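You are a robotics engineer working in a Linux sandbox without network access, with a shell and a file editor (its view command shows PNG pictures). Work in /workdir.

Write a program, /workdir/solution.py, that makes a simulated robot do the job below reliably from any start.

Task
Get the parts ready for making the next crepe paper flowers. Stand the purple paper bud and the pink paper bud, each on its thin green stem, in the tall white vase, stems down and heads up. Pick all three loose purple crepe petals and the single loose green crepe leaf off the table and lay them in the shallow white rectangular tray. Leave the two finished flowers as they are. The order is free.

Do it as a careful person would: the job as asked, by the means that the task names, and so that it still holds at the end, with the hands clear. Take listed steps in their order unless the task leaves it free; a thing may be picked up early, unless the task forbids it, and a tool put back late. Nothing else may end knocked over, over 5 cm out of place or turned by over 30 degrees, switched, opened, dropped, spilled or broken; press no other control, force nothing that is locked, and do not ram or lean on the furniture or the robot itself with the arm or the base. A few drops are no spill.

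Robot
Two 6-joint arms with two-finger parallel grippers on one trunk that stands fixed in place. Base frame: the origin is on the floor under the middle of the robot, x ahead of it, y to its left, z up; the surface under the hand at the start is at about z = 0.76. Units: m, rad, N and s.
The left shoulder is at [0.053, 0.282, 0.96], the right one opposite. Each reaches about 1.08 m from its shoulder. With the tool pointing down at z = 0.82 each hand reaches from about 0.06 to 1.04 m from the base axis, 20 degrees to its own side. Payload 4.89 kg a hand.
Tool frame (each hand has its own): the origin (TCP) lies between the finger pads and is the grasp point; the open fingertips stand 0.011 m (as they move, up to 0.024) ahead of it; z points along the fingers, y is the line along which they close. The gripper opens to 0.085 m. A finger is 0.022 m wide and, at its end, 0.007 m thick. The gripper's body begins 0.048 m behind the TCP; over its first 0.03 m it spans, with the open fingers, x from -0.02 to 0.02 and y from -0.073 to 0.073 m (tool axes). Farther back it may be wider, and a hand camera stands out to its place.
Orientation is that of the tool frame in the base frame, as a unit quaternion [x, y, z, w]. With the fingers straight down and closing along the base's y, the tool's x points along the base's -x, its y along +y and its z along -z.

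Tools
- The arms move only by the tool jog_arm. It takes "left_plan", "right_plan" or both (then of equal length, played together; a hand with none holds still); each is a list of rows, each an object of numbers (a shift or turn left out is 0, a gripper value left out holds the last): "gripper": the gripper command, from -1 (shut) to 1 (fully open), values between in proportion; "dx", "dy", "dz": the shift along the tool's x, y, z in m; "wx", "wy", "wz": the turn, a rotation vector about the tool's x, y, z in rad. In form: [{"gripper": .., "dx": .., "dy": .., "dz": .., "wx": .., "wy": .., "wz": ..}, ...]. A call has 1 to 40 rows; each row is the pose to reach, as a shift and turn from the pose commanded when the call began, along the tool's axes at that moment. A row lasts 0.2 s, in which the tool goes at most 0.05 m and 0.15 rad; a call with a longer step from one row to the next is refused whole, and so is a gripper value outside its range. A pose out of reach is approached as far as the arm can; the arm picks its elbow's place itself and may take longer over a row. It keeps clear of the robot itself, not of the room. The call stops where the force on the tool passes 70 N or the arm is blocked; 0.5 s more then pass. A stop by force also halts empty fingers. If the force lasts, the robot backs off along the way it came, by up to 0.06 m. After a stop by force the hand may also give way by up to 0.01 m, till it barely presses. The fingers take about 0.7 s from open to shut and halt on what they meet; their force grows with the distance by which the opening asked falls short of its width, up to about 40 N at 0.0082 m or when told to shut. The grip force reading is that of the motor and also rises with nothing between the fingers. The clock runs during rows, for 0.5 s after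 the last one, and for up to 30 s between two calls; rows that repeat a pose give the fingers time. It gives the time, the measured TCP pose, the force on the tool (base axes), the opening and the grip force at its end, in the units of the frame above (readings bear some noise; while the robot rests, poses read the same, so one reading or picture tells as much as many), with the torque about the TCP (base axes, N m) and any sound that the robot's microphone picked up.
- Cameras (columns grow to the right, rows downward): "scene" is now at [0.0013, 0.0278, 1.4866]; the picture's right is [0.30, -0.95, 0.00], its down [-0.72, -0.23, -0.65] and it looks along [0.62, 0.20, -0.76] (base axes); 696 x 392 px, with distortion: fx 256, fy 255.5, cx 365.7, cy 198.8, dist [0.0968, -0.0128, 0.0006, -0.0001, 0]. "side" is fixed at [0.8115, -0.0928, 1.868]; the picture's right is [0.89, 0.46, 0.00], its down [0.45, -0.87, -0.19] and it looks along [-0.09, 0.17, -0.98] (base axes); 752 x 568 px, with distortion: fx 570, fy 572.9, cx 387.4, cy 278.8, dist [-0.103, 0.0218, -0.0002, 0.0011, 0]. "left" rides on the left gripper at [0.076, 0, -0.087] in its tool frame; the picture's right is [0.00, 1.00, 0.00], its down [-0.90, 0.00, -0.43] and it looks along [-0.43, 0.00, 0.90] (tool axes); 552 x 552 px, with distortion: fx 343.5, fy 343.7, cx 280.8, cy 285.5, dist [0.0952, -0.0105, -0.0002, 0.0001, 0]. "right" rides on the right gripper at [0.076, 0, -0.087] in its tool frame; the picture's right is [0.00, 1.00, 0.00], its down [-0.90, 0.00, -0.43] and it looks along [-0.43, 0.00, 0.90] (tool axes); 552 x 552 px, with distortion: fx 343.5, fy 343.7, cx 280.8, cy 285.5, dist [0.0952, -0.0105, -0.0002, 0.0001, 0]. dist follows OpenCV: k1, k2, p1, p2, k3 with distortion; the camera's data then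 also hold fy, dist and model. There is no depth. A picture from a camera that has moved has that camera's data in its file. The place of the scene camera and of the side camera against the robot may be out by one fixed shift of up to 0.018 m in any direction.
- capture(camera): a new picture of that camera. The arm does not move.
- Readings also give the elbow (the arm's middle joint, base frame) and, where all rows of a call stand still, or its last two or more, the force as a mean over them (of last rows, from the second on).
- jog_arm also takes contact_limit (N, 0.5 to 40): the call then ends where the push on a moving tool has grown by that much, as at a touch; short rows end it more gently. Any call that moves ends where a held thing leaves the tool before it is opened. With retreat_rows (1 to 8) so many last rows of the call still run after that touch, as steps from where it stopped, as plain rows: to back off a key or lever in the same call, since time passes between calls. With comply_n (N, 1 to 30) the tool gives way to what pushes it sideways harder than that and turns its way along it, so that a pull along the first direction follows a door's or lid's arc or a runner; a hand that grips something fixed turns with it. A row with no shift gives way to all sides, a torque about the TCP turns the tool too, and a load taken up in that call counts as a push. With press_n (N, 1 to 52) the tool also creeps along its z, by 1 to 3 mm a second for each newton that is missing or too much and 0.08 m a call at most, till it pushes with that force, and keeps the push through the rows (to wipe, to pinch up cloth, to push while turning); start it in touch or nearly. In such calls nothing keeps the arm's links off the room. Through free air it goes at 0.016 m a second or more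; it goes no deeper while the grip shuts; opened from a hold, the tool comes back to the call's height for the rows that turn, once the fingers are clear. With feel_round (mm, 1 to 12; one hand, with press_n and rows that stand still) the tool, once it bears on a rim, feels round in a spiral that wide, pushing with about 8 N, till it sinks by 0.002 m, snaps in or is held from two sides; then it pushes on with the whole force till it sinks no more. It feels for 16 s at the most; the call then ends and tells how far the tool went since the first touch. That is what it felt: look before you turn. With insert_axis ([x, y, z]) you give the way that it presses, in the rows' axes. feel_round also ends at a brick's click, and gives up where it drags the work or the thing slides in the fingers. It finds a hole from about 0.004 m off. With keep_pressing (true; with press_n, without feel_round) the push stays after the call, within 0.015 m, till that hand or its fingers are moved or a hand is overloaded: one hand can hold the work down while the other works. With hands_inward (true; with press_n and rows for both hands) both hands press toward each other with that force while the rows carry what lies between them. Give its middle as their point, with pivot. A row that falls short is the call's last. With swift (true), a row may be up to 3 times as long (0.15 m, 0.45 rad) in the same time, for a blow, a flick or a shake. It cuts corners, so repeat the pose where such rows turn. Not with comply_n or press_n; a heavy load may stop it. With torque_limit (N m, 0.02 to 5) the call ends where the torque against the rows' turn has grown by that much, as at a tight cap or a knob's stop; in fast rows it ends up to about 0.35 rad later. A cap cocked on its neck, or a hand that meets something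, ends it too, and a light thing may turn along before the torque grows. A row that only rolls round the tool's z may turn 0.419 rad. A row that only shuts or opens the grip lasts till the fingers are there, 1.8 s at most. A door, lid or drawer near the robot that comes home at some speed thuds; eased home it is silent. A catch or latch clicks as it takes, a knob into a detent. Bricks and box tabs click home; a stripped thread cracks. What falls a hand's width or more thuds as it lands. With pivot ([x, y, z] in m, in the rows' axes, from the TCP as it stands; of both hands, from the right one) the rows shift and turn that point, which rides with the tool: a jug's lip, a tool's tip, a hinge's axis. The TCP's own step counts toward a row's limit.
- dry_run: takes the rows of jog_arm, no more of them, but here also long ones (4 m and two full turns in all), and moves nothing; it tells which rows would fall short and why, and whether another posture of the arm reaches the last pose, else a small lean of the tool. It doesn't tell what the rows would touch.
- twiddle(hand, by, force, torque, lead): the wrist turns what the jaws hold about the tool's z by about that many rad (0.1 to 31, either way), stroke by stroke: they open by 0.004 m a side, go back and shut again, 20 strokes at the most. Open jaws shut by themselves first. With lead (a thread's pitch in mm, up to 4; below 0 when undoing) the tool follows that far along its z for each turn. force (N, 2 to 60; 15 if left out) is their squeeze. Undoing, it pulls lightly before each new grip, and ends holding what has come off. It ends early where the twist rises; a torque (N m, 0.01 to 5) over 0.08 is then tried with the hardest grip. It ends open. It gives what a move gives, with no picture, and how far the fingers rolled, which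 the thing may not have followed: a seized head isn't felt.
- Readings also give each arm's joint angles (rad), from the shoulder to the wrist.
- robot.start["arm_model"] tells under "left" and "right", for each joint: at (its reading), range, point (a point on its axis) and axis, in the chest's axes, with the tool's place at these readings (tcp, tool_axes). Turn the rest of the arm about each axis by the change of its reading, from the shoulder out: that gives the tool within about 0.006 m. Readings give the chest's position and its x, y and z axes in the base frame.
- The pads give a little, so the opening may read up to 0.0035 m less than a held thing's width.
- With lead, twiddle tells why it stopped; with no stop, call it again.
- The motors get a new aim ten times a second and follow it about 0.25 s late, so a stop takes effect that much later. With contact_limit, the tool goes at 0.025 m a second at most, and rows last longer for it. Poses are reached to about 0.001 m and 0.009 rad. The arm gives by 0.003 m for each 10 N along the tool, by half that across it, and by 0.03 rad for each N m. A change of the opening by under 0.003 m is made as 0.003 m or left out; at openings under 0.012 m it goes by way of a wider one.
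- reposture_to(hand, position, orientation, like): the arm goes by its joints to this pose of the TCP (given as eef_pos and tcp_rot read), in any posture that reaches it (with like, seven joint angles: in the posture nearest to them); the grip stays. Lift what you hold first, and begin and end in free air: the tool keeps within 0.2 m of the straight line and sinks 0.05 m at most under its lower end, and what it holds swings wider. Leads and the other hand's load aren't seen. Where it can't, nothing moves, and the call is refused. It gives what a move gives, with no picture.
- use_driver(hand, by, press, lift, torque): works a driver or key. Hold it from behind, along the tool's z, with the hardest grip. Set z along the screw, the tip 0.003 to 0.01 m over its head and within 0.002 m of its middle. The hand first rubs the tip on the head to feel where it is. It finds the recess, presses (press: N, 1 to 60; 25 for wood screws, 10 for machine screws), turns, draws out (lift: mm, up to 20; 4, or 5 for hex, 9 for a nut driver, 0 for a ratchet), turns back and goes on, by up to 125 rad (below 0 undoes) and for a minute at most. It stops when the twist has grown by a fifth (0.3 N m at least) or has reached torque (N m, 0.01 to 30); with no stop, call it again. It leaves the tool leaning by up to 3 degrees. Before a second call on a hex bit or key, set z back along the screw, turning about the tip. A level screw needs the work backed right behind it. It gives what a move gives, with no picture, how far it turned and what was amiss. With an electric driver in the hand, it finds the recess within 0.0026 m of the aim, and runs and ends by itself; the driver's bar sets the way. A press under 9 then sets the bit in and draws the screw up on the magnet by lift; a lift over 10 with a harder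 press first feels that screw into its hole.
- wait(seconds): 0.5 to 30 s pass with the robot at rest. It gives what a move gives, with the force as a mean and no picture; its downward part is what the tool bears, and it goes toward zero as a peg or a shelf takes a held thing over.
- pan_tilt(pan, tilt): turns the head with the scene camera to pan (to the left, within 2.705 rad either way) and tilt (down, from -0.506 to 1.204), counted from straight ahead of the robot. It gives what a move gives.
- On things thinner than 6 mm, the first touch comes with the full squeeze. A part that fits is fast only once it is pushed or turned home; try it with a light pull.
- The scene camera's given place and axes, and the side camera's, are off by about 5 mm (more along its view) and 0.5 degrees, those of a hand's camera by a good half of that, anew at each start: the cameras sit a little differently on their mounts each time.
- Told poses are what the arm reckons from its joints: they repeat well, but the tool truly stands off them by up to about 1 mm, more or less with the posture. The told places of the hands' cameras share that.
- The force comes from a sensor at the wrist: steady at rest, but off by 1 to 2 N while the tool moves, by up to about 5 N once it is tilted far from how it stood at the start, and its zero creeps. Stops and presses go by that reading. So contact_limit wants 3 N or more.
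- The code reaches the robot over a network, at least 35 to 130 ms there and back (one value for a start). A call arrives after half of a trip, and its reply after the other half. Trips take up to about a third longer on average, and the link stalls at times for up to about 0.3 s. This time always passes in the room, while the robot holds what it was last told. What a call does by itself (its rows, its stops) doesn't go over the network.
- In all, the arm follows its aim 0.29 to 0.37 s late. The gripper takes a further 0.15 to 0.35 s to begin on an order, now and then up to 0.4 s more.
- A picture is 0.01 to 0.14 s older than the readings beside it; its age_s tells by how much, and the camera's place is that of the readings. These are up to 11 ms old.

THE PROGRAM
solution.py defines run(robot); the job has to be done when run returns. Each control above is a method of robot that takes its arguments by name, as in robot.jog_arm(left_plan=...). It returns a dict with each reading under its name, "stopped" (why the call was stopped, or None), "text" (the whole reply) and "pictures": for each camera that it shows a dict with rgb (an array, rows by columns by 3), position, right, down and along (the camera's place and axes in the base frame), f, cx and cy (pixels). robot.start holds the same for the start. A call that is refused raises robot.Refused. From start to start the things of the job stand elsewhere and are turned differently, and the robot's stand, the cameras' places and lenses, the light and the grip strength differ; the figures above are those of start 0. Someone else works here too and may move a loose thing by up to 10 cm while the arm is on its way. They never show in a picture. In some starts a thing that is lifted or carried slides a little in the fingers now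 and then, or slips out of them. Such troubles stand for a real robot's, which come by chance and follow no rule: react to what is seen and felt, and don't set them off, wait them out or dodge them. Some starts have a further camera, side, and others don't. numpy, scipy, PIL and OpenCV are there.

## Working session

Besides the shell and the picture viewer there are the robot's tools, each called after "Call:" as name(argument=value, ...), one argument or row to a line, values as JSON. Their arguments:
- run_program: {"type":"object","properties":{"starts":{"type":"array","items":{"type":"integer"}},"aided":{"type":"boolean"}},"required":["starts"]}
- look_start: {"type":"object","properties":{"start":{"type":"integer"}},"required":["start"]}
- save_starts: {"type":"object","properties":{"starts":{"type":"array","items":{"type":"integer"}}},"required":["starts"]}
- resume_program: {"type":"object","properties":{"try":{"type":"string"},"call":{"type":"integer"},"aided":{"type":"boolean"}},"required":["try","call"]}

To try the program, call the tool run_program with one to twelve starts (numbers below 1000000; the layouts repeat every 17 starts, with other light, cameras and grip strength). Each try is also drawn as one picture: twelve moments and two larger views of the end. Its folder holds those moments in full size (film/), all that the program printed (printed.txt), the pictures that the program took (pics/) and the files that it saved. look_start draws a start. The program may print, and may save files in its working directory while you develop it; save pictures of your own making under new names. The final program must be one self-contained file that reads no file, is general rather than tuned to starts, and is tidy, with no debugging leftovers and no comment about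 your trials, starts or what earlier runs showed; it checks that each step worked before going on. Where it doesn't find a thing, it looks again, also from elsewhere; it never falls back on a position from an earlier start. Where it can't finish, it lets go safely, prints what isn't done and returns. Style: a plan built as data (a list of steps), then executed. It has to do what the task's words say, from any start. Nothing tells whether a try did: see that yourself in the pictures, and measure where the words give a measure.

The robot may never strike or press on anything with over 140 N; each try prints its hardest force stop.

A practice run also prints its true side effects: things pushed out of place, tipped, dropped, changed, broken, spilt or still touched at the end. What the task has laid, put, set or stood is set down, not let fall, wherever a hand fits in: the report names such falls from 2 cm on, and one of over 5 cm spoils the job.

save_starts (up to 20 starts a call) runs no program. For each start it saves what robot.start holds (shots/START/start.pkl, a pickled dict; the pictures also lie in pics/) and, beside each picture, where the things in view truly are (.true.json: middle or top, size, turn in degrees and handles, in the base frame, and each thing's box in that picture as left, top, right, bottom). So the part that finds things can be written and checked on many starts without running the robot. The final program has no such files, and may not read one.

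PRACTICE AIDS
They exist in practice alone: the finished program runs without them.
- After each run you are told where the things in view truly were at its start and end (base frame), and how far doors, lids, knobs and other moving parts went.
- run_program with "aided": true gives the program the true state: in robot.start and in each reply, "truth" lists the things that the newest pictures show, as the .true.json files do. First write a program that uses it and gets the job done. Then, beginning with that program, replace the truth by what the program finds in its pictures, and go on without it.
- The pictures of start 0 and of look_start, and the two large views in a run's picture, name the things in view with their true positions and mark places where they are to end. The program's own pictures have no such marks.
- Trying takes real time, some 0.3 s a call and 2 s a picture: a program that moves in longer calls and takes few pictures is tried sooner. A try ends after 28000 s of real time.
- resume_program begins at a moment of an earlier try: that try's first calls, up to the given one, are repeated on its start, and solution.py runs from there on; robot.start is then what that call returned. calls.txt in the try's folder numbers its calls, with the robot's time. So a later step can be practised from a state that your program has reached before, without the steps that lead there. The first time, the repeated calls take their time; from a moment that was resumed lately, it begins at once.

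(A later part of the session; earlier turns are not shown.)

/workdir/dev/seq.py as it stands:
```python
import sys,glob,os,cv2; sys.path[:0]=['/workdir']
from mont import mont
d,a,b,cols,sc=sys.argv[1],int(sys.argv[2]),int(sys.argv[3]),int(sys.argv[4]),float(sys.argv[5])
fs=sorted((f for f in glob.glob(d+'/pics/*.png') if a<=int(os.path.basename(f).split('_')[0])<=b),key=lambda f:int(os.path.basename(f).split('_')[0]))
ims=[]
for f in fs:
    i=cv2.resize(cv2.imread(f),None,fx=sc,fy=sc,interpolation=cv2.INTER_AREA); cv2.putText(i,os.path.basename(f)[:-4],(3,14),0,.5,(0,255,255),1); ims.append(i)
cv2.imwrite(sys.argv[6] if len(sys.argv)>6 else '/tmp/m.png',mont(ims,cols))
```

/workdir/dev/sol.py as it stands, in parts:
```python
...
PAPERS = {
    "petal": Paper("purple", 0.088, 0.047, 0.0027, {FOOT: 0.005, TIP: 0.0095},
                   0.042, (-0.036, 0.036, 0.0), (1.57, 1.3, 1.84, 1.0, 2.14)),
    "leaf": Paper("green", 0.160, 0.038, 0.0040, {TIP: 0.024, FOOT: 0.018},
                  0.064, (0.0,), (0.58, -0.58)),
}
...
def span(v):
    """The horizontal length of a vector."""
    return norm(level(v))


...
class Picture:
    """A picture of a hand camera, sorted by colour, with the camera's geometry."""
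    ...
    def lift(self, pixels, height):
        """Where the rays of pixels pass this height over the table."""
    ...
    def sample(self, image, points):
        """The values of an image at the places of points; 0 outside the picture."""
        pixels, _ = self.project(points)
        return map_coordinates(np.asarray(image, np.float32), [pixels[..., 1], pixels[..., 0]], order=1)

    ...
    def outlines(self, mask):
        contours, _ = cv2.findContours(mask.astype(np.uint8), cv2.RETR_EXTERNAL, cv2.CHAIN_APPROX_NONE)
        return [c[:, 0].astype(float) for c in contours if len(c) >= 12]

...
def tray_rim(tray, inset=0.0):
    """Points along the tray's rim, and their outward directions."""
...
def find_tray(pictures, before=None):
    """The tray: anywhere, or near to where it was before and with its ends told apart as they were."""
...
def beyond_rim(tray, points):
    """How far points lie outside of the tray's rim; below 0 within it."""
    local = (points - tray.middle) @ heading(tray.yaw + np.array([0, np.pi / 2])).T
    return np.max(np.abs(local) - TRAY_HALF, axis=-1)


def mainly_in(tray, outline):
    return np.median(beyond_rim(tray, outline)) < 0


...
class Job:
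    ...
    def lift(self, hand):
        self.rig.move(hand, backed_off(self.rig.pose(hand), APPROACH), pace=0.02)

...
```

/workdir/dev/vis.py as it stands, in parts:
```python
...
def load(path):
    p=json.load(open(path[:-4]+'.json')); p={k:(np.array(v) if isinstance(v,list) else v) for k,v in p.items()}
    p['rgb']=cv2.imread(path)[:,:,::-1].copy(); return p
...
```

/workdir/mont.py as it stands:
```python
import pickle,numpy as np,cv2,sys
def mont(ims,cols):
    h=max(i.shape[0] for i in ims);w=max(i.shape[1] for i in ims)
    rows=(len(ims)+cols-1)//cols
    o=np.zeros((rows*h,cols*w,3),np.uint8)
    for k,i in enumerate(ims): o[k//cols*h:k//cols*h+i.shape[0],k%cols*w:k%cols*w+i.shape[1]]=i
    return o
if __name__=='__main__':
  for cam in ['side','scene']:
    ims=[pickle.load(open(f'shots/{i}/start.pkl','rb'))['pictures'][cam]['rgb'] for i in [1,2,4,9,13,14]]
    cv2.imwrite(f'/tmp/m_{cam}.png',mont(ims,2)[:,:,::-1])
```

```bash
cd /workdir && sed -n 985,1060p solution.py && echo ... && sed -n 1170,1400p solution.py
```

```text
        return clutter.room(balls(piece.outline + shift, 0.004))

    sizes = np.array([piece.length * piece.axis, piece.width * np.cross(UP, piece.axis)])
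    offsets = grid(either_way(0, 0.22), either_way(0, 0.22)) @ sizes
    leans = [(0, 0)] + [lean for far in either_way(0.2, 0.4, 0.6) for lean in ((far, 0), (0, far))]
    poses, costs = [], []
    for offset, x, (ahead, aside) in product(offsets, heading(bearing(piece.axis) + compass(12)), leans):
        poses.append(bearing_on(piece.middle + offset, x, ahead * x + aside * np.cross(UP, x) - UP))
        costs.append(15 * norm(offset) + 1.2 * abs(ahead) + 1.5 * abs(aside))
    at_start = room_at(np.array(poses))
    poses, costs, at_start = (np.array(values)[at_start > 0.002] for values in (poses, costs, at_start))
    for far in (0.04, 0.06, 0.08, 0.11, 0.14) if len(poses) else ():
        options = []
        for shift in far * heading(compass(16)):
            if max(np.mean(edge_room(part * shift) < 0) for part in (0.33, 0.66, 1)) > np.mean(edge_room(0) < 0):
                continue
            if plan_pinch(rig, hand, kind, moved_by(piece, shift), clutter, need=0.014) is None:
                continue
            on_the_way = [rig.room(hand, shifted(poses, part * shift), FINGERS_TOGETHER, clutter, alone=True)
                          for part in (0.25, 0.5, 0.75)]
            room = np.min([at_start, *on_the_way, room_at(shifted(poses, shift))], axis=0)
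            k = cheapest(costs + 0.1 * rig.twist(hand, poses), room, 0.002)
            if k is not None:
                gain = 60 * min(room[k], 0.014) + 10 * min(edge_room(shift).min(), 0.05)
                options.append((costs[k] - gain, poses[k], shift))
        if options:
            return min(options, key=lambda option: option[0])[1:]
    raise Failed("there is no room to take the piece or to slide it clear")


def plan_laying(rig, hand, tray, count, swing):
    """The pose in which a piece, held at this angle, rests in the tray beside so many others of its kind."""
    paper = PAPERS[rig.loads[hand].kind]
    spot = tray.middle + paper.shifts[count % len(paper.shifts)] * heading(tray.yaw)
    leans = np.vstack([np.zeros(3), 0.22 * heading(compass(4))])
    poses, costs = [], []
    for (rank, turn), flip, lean in product(enumerate(paper.turns), (0, np.pi), leans):
        axis, x = heading(tray.yaw + turn + flip), heading(tray.yaw + turn + flip + swing)
        pinch = spot - (paper.middle - FINGER_HALF) * axis
        poses.append(shifted(on_table(pinch - FINGER_HALF * x, x, lean - UP, 0.0), (TRAY_FLOOR + 0.004) * UP))
        costs.append(abs(np.cos(turn) - np.cos(paper.turns[0])) + 0.05 * rank + 6 * norm(lean))
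    poses = np.array(poses)
    turning = angle_between(poses[:, :3, 0], rig.pose(hand)[:3, 0])
    room = rig.room_to_approach(hand, poses, OFF_TIP)
    k = cheapest(np.array(costs) + 0.1 * rig.twist(hand, poses) + 0.2 * turning, room, 0.005)
    if k is None:
        raise Failed("there is no room for the hand at the tray")
    return poses[k]


def plan_way_in(rig, hand, hover):
    """The pose beside the tray from which a piece is carried in, so low that it cannot fall far."""
    starts = shifted(np.repeat(hover[None], 12, axis=0), 0.15 * heading(compass(12)))
    on_the_way = (backed_off(starts, APPROACH), starts, (starts + hover) / 2)
    room = np.min([rig.room(hand, poses) for poses in on_the_way], axis=0)
    k = cheapest(10 * span(origin(starts) - origin(rig.pose(hand))), room, 0.012)
    return hover if k is None else starts[k]


def plan_tucking(rig, hand, tray, tip, clutter):
    """Two poses between which the fingertips, just above the rim, push the jutting end of a piece into the tray."""
    inward = unit(level(tray.middle - tip))
    line = at_height(tip, TABLE + TRAY_HEIGHT + FINGER_REACH + 0.0015) + np.outer(np.arange(-0.025, 0.1, 0.002), inward)
    ends = line[[0, np.argmax(beyond_rim(tray, line) < -0.012)]]
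    choices = np.array([pose(ends, turned(inward, UP, turn), -UP) for turn in (0, np.pi, *either_way(np.pi / 2))])
    room = rig.room_to_approach(hand, choices.reshape(-1, 4, 4), FINGERS_TOGETHER, clutter).reshape(-1, 2).min(axis=1)
    k = cheapest(np.array([0, 0, 1, 1]) + 0.1 * rig.twist(hand, choices[:, 0]), room, 0.001)
    return None if k is None else choices[k]


def plan_stem_grasp(rig, bud, clutter):
    """The hand to take a bud, and the pose in which its fingertips stand astride the stem, the camera toward its end.

    The other hand has to reach the vase. Leaning fingers close higher up, so the stem must lie high enough there.
    """
    choices = grid([0.118, 0.1, 0.08, 0.06], either_way(0, 0.09, 0.18, 0.225, 0.27, 0.32), either_way(0, 0.25))
...
            if scene.vase is not None and scene.tray is not None and (wanted is None or scene.shows(wanted)):
                break
            rig.park(OTHER[hand])
            pictures.append(rig.look_down(hand, np.array([[x, y, TABLE]]), 0.48))
            scene.read(pictures)
        if scene.vase is None or scene.tray is None:
            raise Failed("the vase and the tray are not both to be seen")
        self.surveyed = True

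    def true_up_camera(self, hand):
        """Find how far a camera sits off its told place: the tray seems to shift when the hand turns round."""
        if self.scene.tray is None:
            self.survey()
        self.surveyed = False
        self.rig.park(OTHER[hand])
        middles, axes = [], []
        for roll in (-1.5, 1.5):
            self.look_at_tray(hand, 0.36, [roll])
            middles.append(self.scene.tray.middle[:2])
            axes.append(self.rig.pose(hand)[:2, :2])
        error = np.linalg.solve(axes[0] - axes[1], middles[1] - middles[0])
        if norm(error) > 0.013:
            raise Failed("the tray did not stay in its place")
        self.rig.camera_errors[hand][:2] += error

    def look_for(self, kind):
        if not (self.surveyed and self.scene.shows(kind)):
            self.survey(kind)
        if not self.scene.shows(kind):
            raise Missing(f"no loose {kind} is to be seen")

    def next_loose(self, kind):
        loose = self.scene.loose[kind]
        thing = loose.pop(int(np.argmin([self.tries_at(thing) for thing in loose])))
        self.troubles.append(middle_of(thing))
        return thing

    def tries_at(self, thing):
        return sum(span(place - middle_of(thing)) < 0.03 for place in self.troubles)

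    def find_again(self, picture, kind, thing, within):
        def distance(found):
            return span(middle_of(found) - middle_of(thing))

        nearest = min(self.scene.loose_in(picture, kind), key=distance, default=None)
        return nearest if nearest is not None and distance(nearest) < within else None

    def look_closer(self, hand, kind, thing):
        """A loose thing as it lies now, and what is round it."""
        targets = outline_of(thing)[::len(outline_of(thing)) // 8]
        picture = self.rig.look_down(hand, targets, 0.38, either_way(0, 1.2, 2.2))
        self.scene.follow_vase(picture)
        thing = self.find_again(picture, kind, thing, MOVED_AT_MOST)
        if thing is None:
            raise Failed(f"the {kind} is no longer where it was")
        own = thing.outline if kind in PAPERS else outline_of(thing)[:, None] + 0.005 * heading(compass(4))
        return thing, Clutter(picture, self.scene.tray, own.reshape(-1, 3))

    def land(self, hand, tool):
        """Bring the fingertips down on the table."""
        self.rig.move(hand, backed_off(tool, 0.016))
        below = backed_off(tool, -0.008)
        if self.rig.feel(hand, below) > 0.0125 and self.rig.feel(hand, below) > 0.016:
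            raise Failed("the fingers met something above the table")

    def lift(self, hand):
        self.rig.move(hand, backed_off(self.rig.pose(hand), APPROACH), pace=0.02)

    # Petals and the leaf

    def lay_in_tray(self, kind):
        self.look_for(kind)
        piece = self.next_loose(kind)
        hands = sorted(HANDS, key=lambda hand: span(piece.middle - self.rig.arms[hand].base))
        hand = hands[int(self.tries_at(piece) % 3 == 0)]
        self.rig.park(OTHER[hand])
        self.take_piece(hand, kind, piece)
        try:
            self.lay_piece(hand, kind)
        except Failed as trouble:
            self.draw_back(hand)
            if self.rig.loads[hand]:
                raise
            print(f"{kind}: {trouble}")
        self.check_tray(kind, self.tuck_in(hand))

    def take_piece(self, hand, kind, piece):
        """Pinch a piece and lift it. The bite is deeper after a miss, and where the piece lies arched."""
        rig, misses = self.rig, self.tries_at(piece) - 1
        for _ in range(LOOKS):
            piece, clutter = self.look_closer(hand, kind, piece)
            deeper = 0.003 * min(misses, 4) + 0.4 * max(0.92 * PAPERS[kind].width - piece.width, 0.0)
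            tool, shift = plan_pinch(rig, hand, kind, piece, clutter, deeper), None
            if tool is None:
                tool, shift = plan_slide(rig, hand, kind, piece, clutter)
            rig.travel(hand, backed_off(tool, APPROACH), AROUND_TIP if shift is None else FINGERS_TOGETHER)
            if not lies_still(rig.see(hand), kind, piece):
                continue
            self.land(hand, tool)
            if shift is None:
                return self.pinch(hand, kind)
            self.slide(hand, shift)
            piece = moved_by(piece, shift)
        raise Failed(f"the {kind} does not come to lie where it can be taken")

    def slide(self, hand, shift):
        start = self.rig.pose(hand)
        self.rig.move(hand, shifted(start, shift), pace=0.01, press_n=PRESS, insert_axis=(-start[2, :3]).tolist())
        self.lift(hand)

    def pinch(self, hand, kind):
        """Shut the fingers on a piece and ease it off the table. If it catches, it gets one more gentle pull."""
        rig = self.rig
        rig.set_jaws(hand, 0.0, stages=2, press_n=PRESS)
        eased_off = backed_off(rig.pose(hand), 0.018)
        if rig.follow(hand, between(rig.pose(hand), eased_off, 0.0045), contact_limit=SNAG):
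            rig.move(hand, eased_off, pace=0.003, contact_limit=SNAG)
        rig.loads[hand] = Load(kind, 0.0)
        self.lift(hand)
        self.check_piece(hand)

    def piece_swung(self, hand, picture):
        """By how much the held piece has turned since it was last seen; None if it is gone."""
        kind, before = self.rig.loads[hand]
        swing = find_held_piece(picture, kind, self.rig.pose(hand), before)
        if swing is None:
            return None
        self.rig.loads[hand] = Load(kind, swing)
        return abs(swing - before)

    def check_piece(self, hand):
        if self.piece_swung(hand, self.rig.see(hand)) is None:
            raise Failed(f"the {self.rig.loads[hand].kind} is not between the fingers")

    def look_at_tray(self, hand, distance=0.42, rolls=(0.0,), aside=0.0):
        picture = self.rig.look_down(hand, tray_rim(self.scene.tray)[0][::4], distance, rolls, aside)
        tray = find_tray([picture], self.scene.tray)
        if tray is None:
            raise Failed("the tray is no longer where it was")
        self.scene.tray = tray
        self.scene.follow_vase(picture)
        return picture

    def lay_piece(self, hand, kind):
        """Carry the held piece in low over the rim and set it down. If the tray has moved, look past the piece.

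        The piece may swing each time the hand turns, so all but the first corrections for that are made only in part.
        """
        rig, scene = self.rig, self.scene
        allowed_for, tray_confirmed = 0.0, False
        for look in range(2 * LOOKS):
            allowed_for += (1.0 if look < 2 else 0.55) * (rig.loads[hand].grip - allowed_for)
            tool = plan_laying(rig, hand, scene.tray, self.laid[kind], allowed_for)
            rig.travel(hand, plan_way_in(rig, hand, backed_off(tool, HOVER)))
            self.check_piece(hand)
            if abs(rig.loads[hand].grip - allowed_for) > 0.15:
                continue
            stopped = rig.follow(hand, between(rig.pose(hand), backed_off(tool, HOVER), 0.025))
            picture = rig.see(hand)
            swung = self.piece_swung(hand, picture)
            if stopped or swung is None:
                return self.let_go(hand, OFF_TIP)
            if not (tray_confirmed or tray_stays(picture, scene.tray)):
                rim = tray_rim(scene.tray)[0]
                self.look_at_tray(hand, 0.48, aside=-0.42 * np.copysign(1, rig.loads[hand].grip))
                tray_confirmed = span(tray_rim(scene.tray)[0] - rim).max() < 0.006
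            elif swung < (0.45 if self.laid[kind] else 0.2):
                return self.set_down(hand, tool, OFF_TIP)
        raise Failed(f"the {kind} does not come to hang over its place in the tray")

    def tuck_in(self, hand):
        """Push in whatever juts out over the rim. Returns the last picture of the tray."""
        rig, picture = self.rig, self.look_at_tray(hand)
        for _ in range(PUSHES):
            tray = self.scene.tray
            tip = find_overhang(picture, tray)
            stroke = None if tip is None else plan_tucking(rig, hand, tray, tip, Clutter(picture, tray))
            if stroke is None:
                break
            rig.travel(hand, backed_off(stroke[0], HOVER), FINGERS_TOGETHER)
            if rig.feel(hand, stroke[0]) < 0.003:
                rig.feel(hand, stroke[1])
            self.let_go(hand, OFF_TIP)
            picture = self.look_at_tray(hand)
        return picture

    def check_tray(self, kind, picture):
        """More of the tray must be covered in the colour of this kind than before."""
        paper, tray = PAPERS[kind], self.scene.tray
        floor = tray.middle + grid(steps(0.11, 0.002), steps(0.11, 0.002), [2 * TRAY_FLOOR])
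        covered = picture.sample(picture.masks[paper.colour], floor[beyond_rim(tray, floor) < 0]).sum() * 0.002 ** 2
        if covered < self.covered[kind] + 0.15 * paper.area:
            raise Failed(f"the {kind} is not to be seen in the tray")
        self.covered[kind] = covered
        self.laid[kind] += 1

    def set_down(self, hand, tool, opening):
        """Lower a load till it is down or the hand touches, let go, and draw back."""
        rig = self.rig
        rig.move(hand, backed_off(tool, 0.02))
        if rig.feel(hand, tool) > 0.003:
            rig.move(hand, backed_off(rig.pose(hand), 0.003))
        self.let_go(hand, opening)

    def let_go(self, hand, opening):
        self.rig.set_jaws(hand, opening)
        self.rig.loads[hand] = None
        self.lift(hand)

    # Buds

    def stand_in_vase(self, kind):
        rig = self.rig
        self.look_for(kind)
        if kind in self.scene.heads:
            return
        hand = self.take_bud(kind, self.next_loose(kind))
        for _ in range(LOOKS):
            hand = self.pass_bud(hand)
            if held_at(rig.loads[hand].grip) > 0.14 and self.insert_bud(hand):
                return self.check_vase(kind)
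        raise Failed(f"the {kind} does not stay in a grip that lets it reach the bottom of the vase")

    def take_bud(self, kind, bud):
        """Pick a bud up by its stem. Returns the hand that holds it."""
        rig = self.rig
        hand, _ = plan_stem_grasp(rig, bud, None)
        for _ in range(LOOKS):
            rig.park(OTHER[hand])
            bud, clutter = self.look_closer(hand, kind, bud)
            hand, tool = plan_stem_grasp(rig, bud, clutter)
```

```bash
cd /workdir && python dev/seq.py runs/039_start331 31 86 5 0.55
```

```text
(no output)
```

View /tmp/m.png

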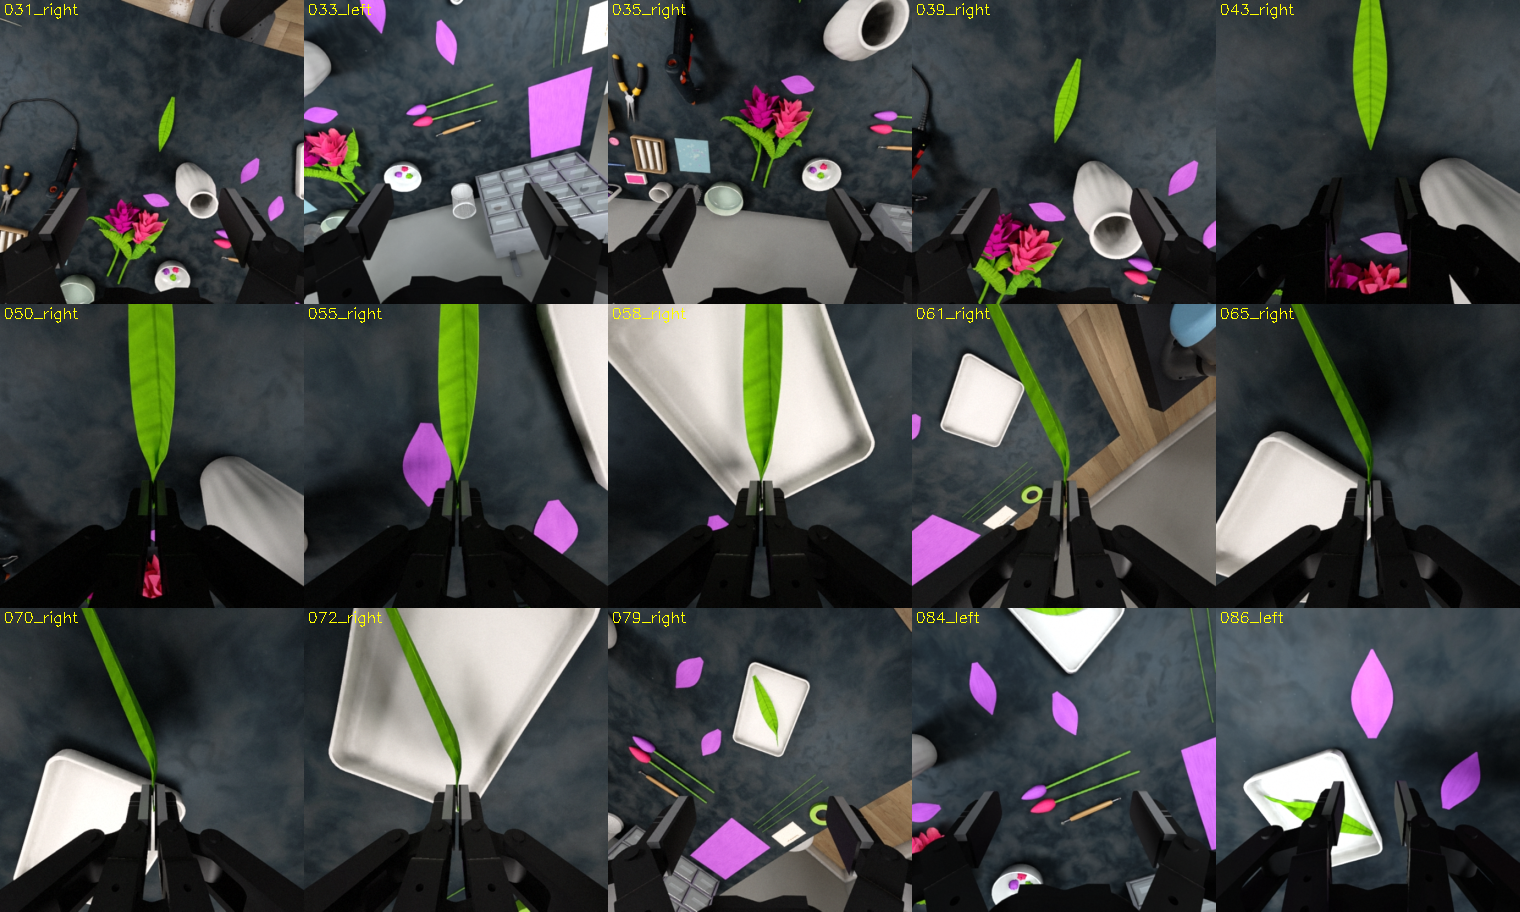

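```bash
cd /workdir && python dev/seq.py runs/039_start331 86 175 5 0.55
```

```text
(no output)
```

View /tmp/m.png

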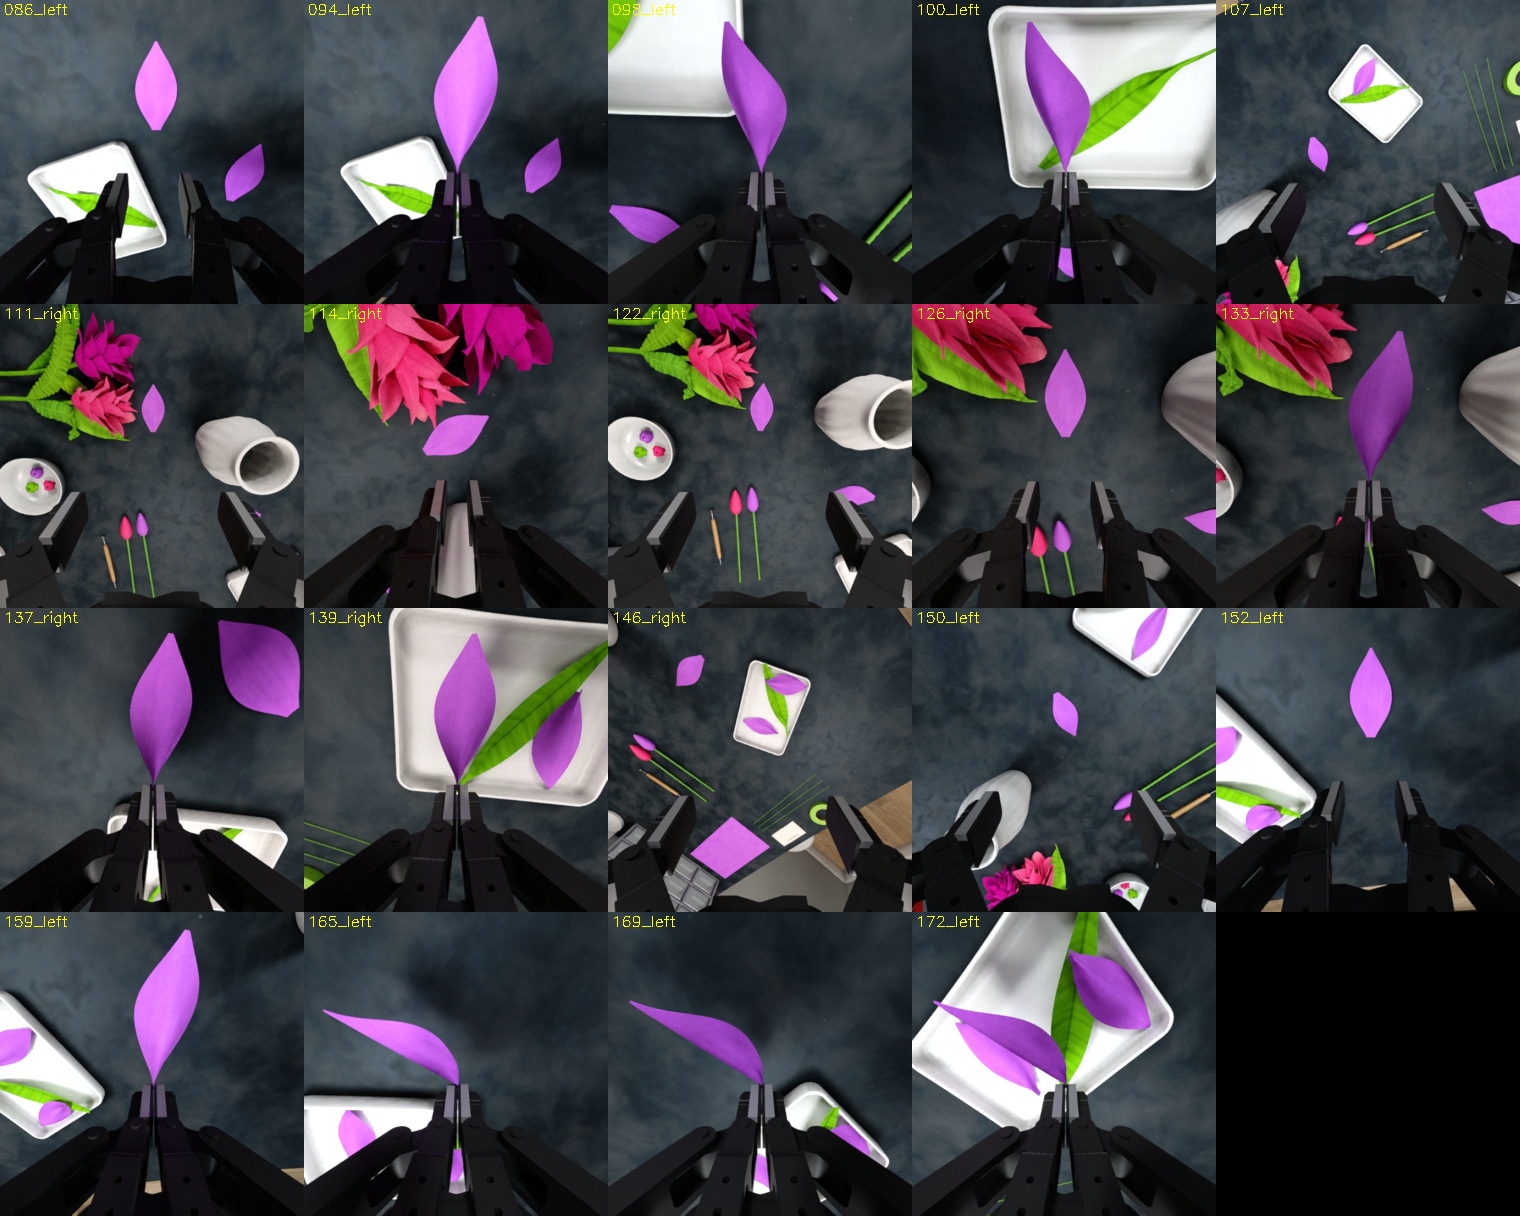

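```bash
cd /workdir && ls runs/039_start331/film runs/039_start331/pics | grep png | tail -22 | tr '\n' ' '; grep -n "def find_overhang" -A22 solution.py; grep -n "def beyond_rim" -A12 solution.py; cat dev/ends.py
```

```text
172_left.png 178_left.png 181_left.png 183_left.png 192_right.png 202_right.png 205_left.png 209_left.png 215_left.png 216_right.png 221_left.png 223_left.png 233_right.png 244_right.png 247_left.png 250_left.png 257_left.png 258_right.png 260_left.png 263_right.png 265_left.png 267_right.png 600:def find_overhang(picture, tray):
601-    """The point of the pieces in the tray that juts out farthest over its rim; None if none does."""
602-    outlines = [picture.lift(pixels, TRAY_HEIGHT) for paper in PAPERS.values()
603-                for pixels in picture.outlines(picture.masks[paper.colour] & picture.seen)]
604-    points = np.vstack([tray.middle] + [outline for outline in outlines if mainly_in(tray, outline)])
605-    beyond = beyond_rim(tray, points)
606-    return points[np.argmax(beyond)] if beyond.max() > 0.004 else None
607-
608-
609-class Clutter:
610-    """What a picture from above shows round a thing: flat things, and bulky ones such as the flowers."""
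611-
612-    def __init__(self, picture, tray, own_outline=None):
613-        self.picture = picture
614-        things = picture.masks["coloured"] | picture.masks["white"]
615-        if own_outline is not None:
616-            things &= ~picture.covered_by([own_outline], 3)
617-        flat = picture.covered_by([tray_rim(tray, -0.012)[0]] + [p.outline for p in find_pieces(picture, "leaf")], 3)
618-        flat |= picture.masks["purple"]
619-        bulky = cv2.morphologyEx((things & ~flat).astype(np.uint8), cv2.MORPH_OPEN, np.ones((13, 13), np.uint8))
620-        bulky = (cv2.dilate(bulky, np.ones((25, 25), np.uint8)) > 0) & things & ~flat
621-        self.layers = [(cv2.distanceTransform((~mask).astype(np.uint8), cv2.DIST_L2, 5), height)
622-                       for mask, height in ((things, FLAT_HEIGHT), (bulky, CLUTTER_HEIGHT))]
590:def beyond_rim(tray, points):
591-    """How far points lie outside of the tray's rim; below 0 within it."""
592-    local = (points - tray.middle) @ heading(tray.yaw + np.array([0, np.pi / 2])).T
593-    return np.max(np.abs(local) - TRAY_HALF, axis=-1)
594-
595-
596-def mainly_in(tray, outline):
597-    return np.median(beyond_rim(tray, outline)) < 0
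598-
599-
600-def find_overhang(picture, tray):
601-    """The point of the pieces in the tray that juts out farthest over its rim; None if none does."""
602-    outlines = [picture.lift(pixels, TRAY_HEIGHT) for paper in PAPERS.values()
"""ends.py NNN -> per run: the tray as last seen from straight above, and the vase as last seen from the side"""
import sys,glob,os,re,cv2,numpy as np; sys.path[:0]=['/workdir','/workdir/dev']
from vis import load
from mont import mont
import sol as S
ims=[]
for d in sorted(glob.glob('/workdir/runs/'+sys.argv[1]+'*')):
    fs=sorted((f for f in glob.glob(d+'/pics/*.png') if '/000_' not in f),key=lambda f:int(os.path.basename(f).split('_')[0]))
    D=[load(f) for f in fs]; P=[S.Picture(x,.085,np.zeros((0,4))) for x in D[-4:]]
    tray=S.find_tray(P); vase=S.find_vase(P)
    best=max(range(4),key=lambda k:P[k].sample(P[k].seen,S.tray_rim(tray,-.01)[0]).sum()-10*S.span(P[k].eye-tray.middle))
    u=np.linspace(-.12,.12,260); g=S.grid(u,u)
    pts=tray.middle+g[:,1:]*S.heading(tray.yaw)-g[:,:1]*S.heading(tray.yaw+np.pi/2)+.02*S.UP
    px=P[best].project(pts)[0].reshape(260,260,2).astype(np.float32)
    a=cv2.remap(np.ascontiguousarray(D[-4+best]['rgb'][...,::-1]),px[...,0],px[...,1],cv2.INTER_CUBIC)
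    cv2.putText(a,d.split("start")[1],(3,16),0,.6,(0,255,255),2)
    def ok(i):
        p=S.Picture(D[i],.085,np.zeros((0,4))); return p.sample(p.seen,vase+np.outer([.17,.25],S.UP)).min()>.5
    k=max(range(len(D)-6,len(D)),key=lambda i:ok(i)*10+min(S.span(np.array(D[i]['position'])-vase),.4))
    p=S.Picture(D[k],.085,np.zeros((0,4))); c,dep=p.project(vase+.18*S.UP); r=.12/dep*p.focal[0]
    M=np.array([[130/r,0,130-c[0]*130/r],[0,130/r,130-c[1]*130/r]])
    ims+=[a,cv2.warpAffine(np.ascontiguousarray(D[k]['rgb'][...,::-1]),M,(260,260))]
cv2.imwrite('/tmp/m.png',mont(ims,6))
```

View /workdir/runs/039_start331/film.png

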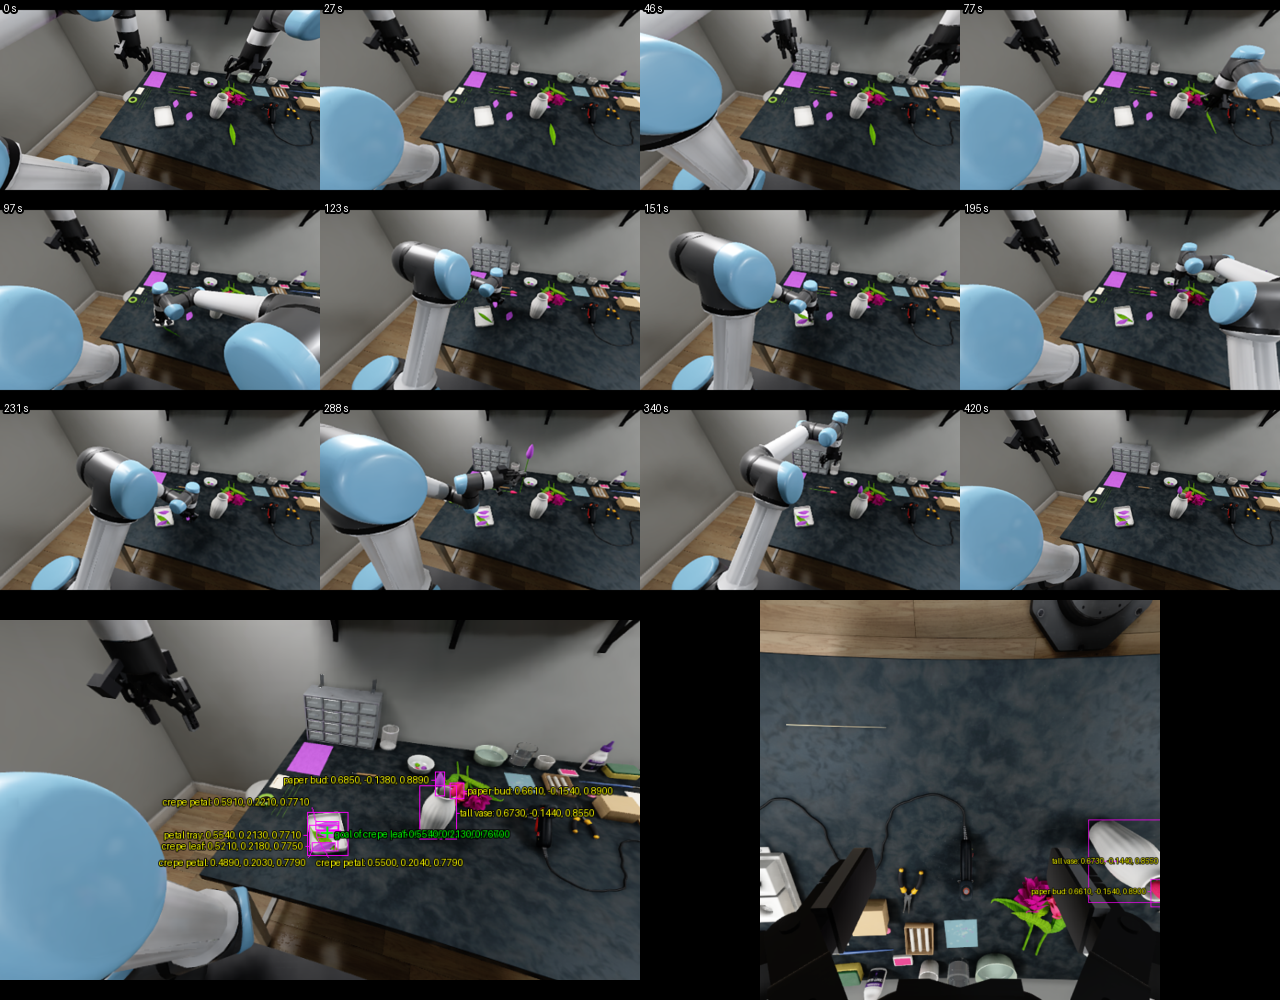

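```bash
cd /workdir && cat > dev/jut.py <<'EOF'
import sys,glob,os,cv2,numpy as np; sys.path[:0]=['/workdir','/workdir/dev']
from vis import load
import sol as S
for d in sorted(glob.glob('/workdir/runs/'+sys.argv[1]+'*')):
    fs=sorted((f for f in glob.glob(d+'/pics/*.png') if '/000_' not in f),key=lambda f:int(os.path.basename(f).split('_')[0]))
    P=[S.Picture(load(x),.085,np.zeros((0,4))) for x in fs[-4:]]
    tray=S.find_tray(P)
    best=max(range(4),key=lambda k:P[k].sample(P[k].seen,S.tray_rim(tray,-.01)[0]).sum()-10*S.span(P[k].eye-tray.middle))
    p=P[best]; tray=S.find_tray([p],tray) or tray
    out={}
    for kind,paper in S.PAPERS.items():
        ol=[p.lift(px,S.TRAY_HEIGHT) for px in p.outlines(p.masks[paper.colour]&p.seen)]
        pts=np.vstack([tray.middle]+[o for o in ol if S.mainly_in(tray,o)])
        out[kind]=round(1000*S.beyond_rim(tray,pts).max(),1)
    print(os.path.basename(d),os.path.basename(fs[-4+best]),out)
EOF
python dev/jut.py 039; python dev/jut.py 030; python dev/jut.py 031; python - <<'EOF'
import cv2,numpy as np
ims=[]
for n,(x,y) in (('146_right',(300,180)),('178_left',(280,180))):
    i=cv2.imread(f'/workdir/runs/039_start331/pics/{n}.png'); ims.append(cv2.resize(i[y-120:y+120,x-120:x+120],None,fx=3,fy=3,interpolation=cv2.INTER_CUBIC))
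cv2.imwrite('/tmp/m.png',np.hstack(ims))
EOF
```

```text
039_start321 250_left.png {'petal': np.float64(-12.2), 'leaf': np.float64(-9.6)}
039_start322 245_left.png {'petal': np.float64(-10.4), 'leaf': np.float64(-16.1)}
039_start323 245_left.png {'petal': np.float64(-10.0), 'leaf': np.float64(-10.7)}
039_start324 253_left.png {'petal': np.float64(-4.4), 'leaf': np.float64(-5.0)}
039_start325 251_right.png {'petal': np.float64(-6.2), 'leaf': np.float64(-5.1)}
039_start326 258_left.png {'petal': np.float64(-8.7), 'leaf': np.float64(-16.1)}
039_start327 244_left.png {'petal': np.float64(-11.8), 'leaf': np.float64(-15.1)}
039_start328 240_left.png {'petal': np.float64(-7.5), 'leaf': np.float64(-14.9)}
039_start329 253_right.png {'petal': np.float64(-5.9), 'leaf': np.float64(-13.7)}
039_start330 245_left.png {'petal': np.float64(-9.4), 'leaf': np.float64(-11.0)}
039_start331 260_left.png {'petal': np.float64(-4.5), 'leaf': np.float64(11.5)}
039_start332 243_right.png {'petal': np.float64(-6.8), 'leaf': np.float64(-8.5)}
030_start309 256_left.png {'petal': np.float64(-11.4), 'leaf': np.float64(-10.2)}
030_start310 250_left.png {'petal': np.float64(-12.7), 'leaf': np.float64(-10.6)}
030_start311 240_left.png {'petal': np.float64(-8.1), 'leaf': np.float64(-9.7)}
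030_start312 259_right.png {'petal': np.float64(-6.4), 'leaf': np.float64(-14.1)}
030_start313 256_left.png {'petal': np.float64(-9.4), 'leaf': np.float64(-5.9)}
030_start314 274_left.png {'petal': np.float64(-9.3), 'leaf': np.float64(-8.6)}
030_start315 244_right.png {'petal': np.float64(-9.5), 'leaf': np.float64(-9.5)}
030_start316 245_right.png {'petal': np.float64(-6.6), 'leaf': np.float64(-7.8)}
030_start317 243_left.png {'petal': np.float64(-6.3), 'leaf': np.float64(-6.6)}
030_start318 248_left.png {'petal': np.float64(-5.7), 'leaf': np.float64(-17.5)}
030_start319 246_left.png {'petal': np.float64(-8.2), 'leaf': np.float64(-5.4)}
030_start320 256_right.png {'petal': np.float64(-6.6), 'leaf': np.float64(-4.0)}
031_start123457 259_left.png {'petal': np.float64(-11.3), 'leaf': np.float64(-7.6)}
031_start14142 247_left.png {'petal': np.float64(-6.9), 'leaf': np.float64(-13.4)}
031_start246813 372_left.png {'petal': np.float64(-10.2), 'leaf': np.float64(-4.8)}
031_start2718 246_left.png {'petal': np.float64(-3.4), 'leaf': np.float64(-14.7)}
031_start31416 246_left.png {'petal': np.float64(-7.0), 'leaf': np.float64(-10.4)}
031_start399999 253_right.png {'petal': np.float64(-8.4), 'leaf': np.float64(-17.5)}
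031_start505050 250_right.png {'petal': np.float64(-7.9), 'leaf': np.float64(-17.1)}
031_start57721 252_right.png {'petal': np.float64(-7.4), 'leaf': np.float64(-6.0)}
031_start667408 238_left.png {'petal': np.float64(-6.0), 'leaf': np.float64(-6.2)}
031_start777013 248_left.png {'petal': np.float64(-6.2), 'leaf': np.float64(1.3)}
031_start862001 247_left.png {'petal': np.float64(-10.4), 'leaf': np.float64(-10.7)}
031_start998877 251_left.png {'petal': np.float64(-10.1), 'leaf': np.float64(-20.1)}
```

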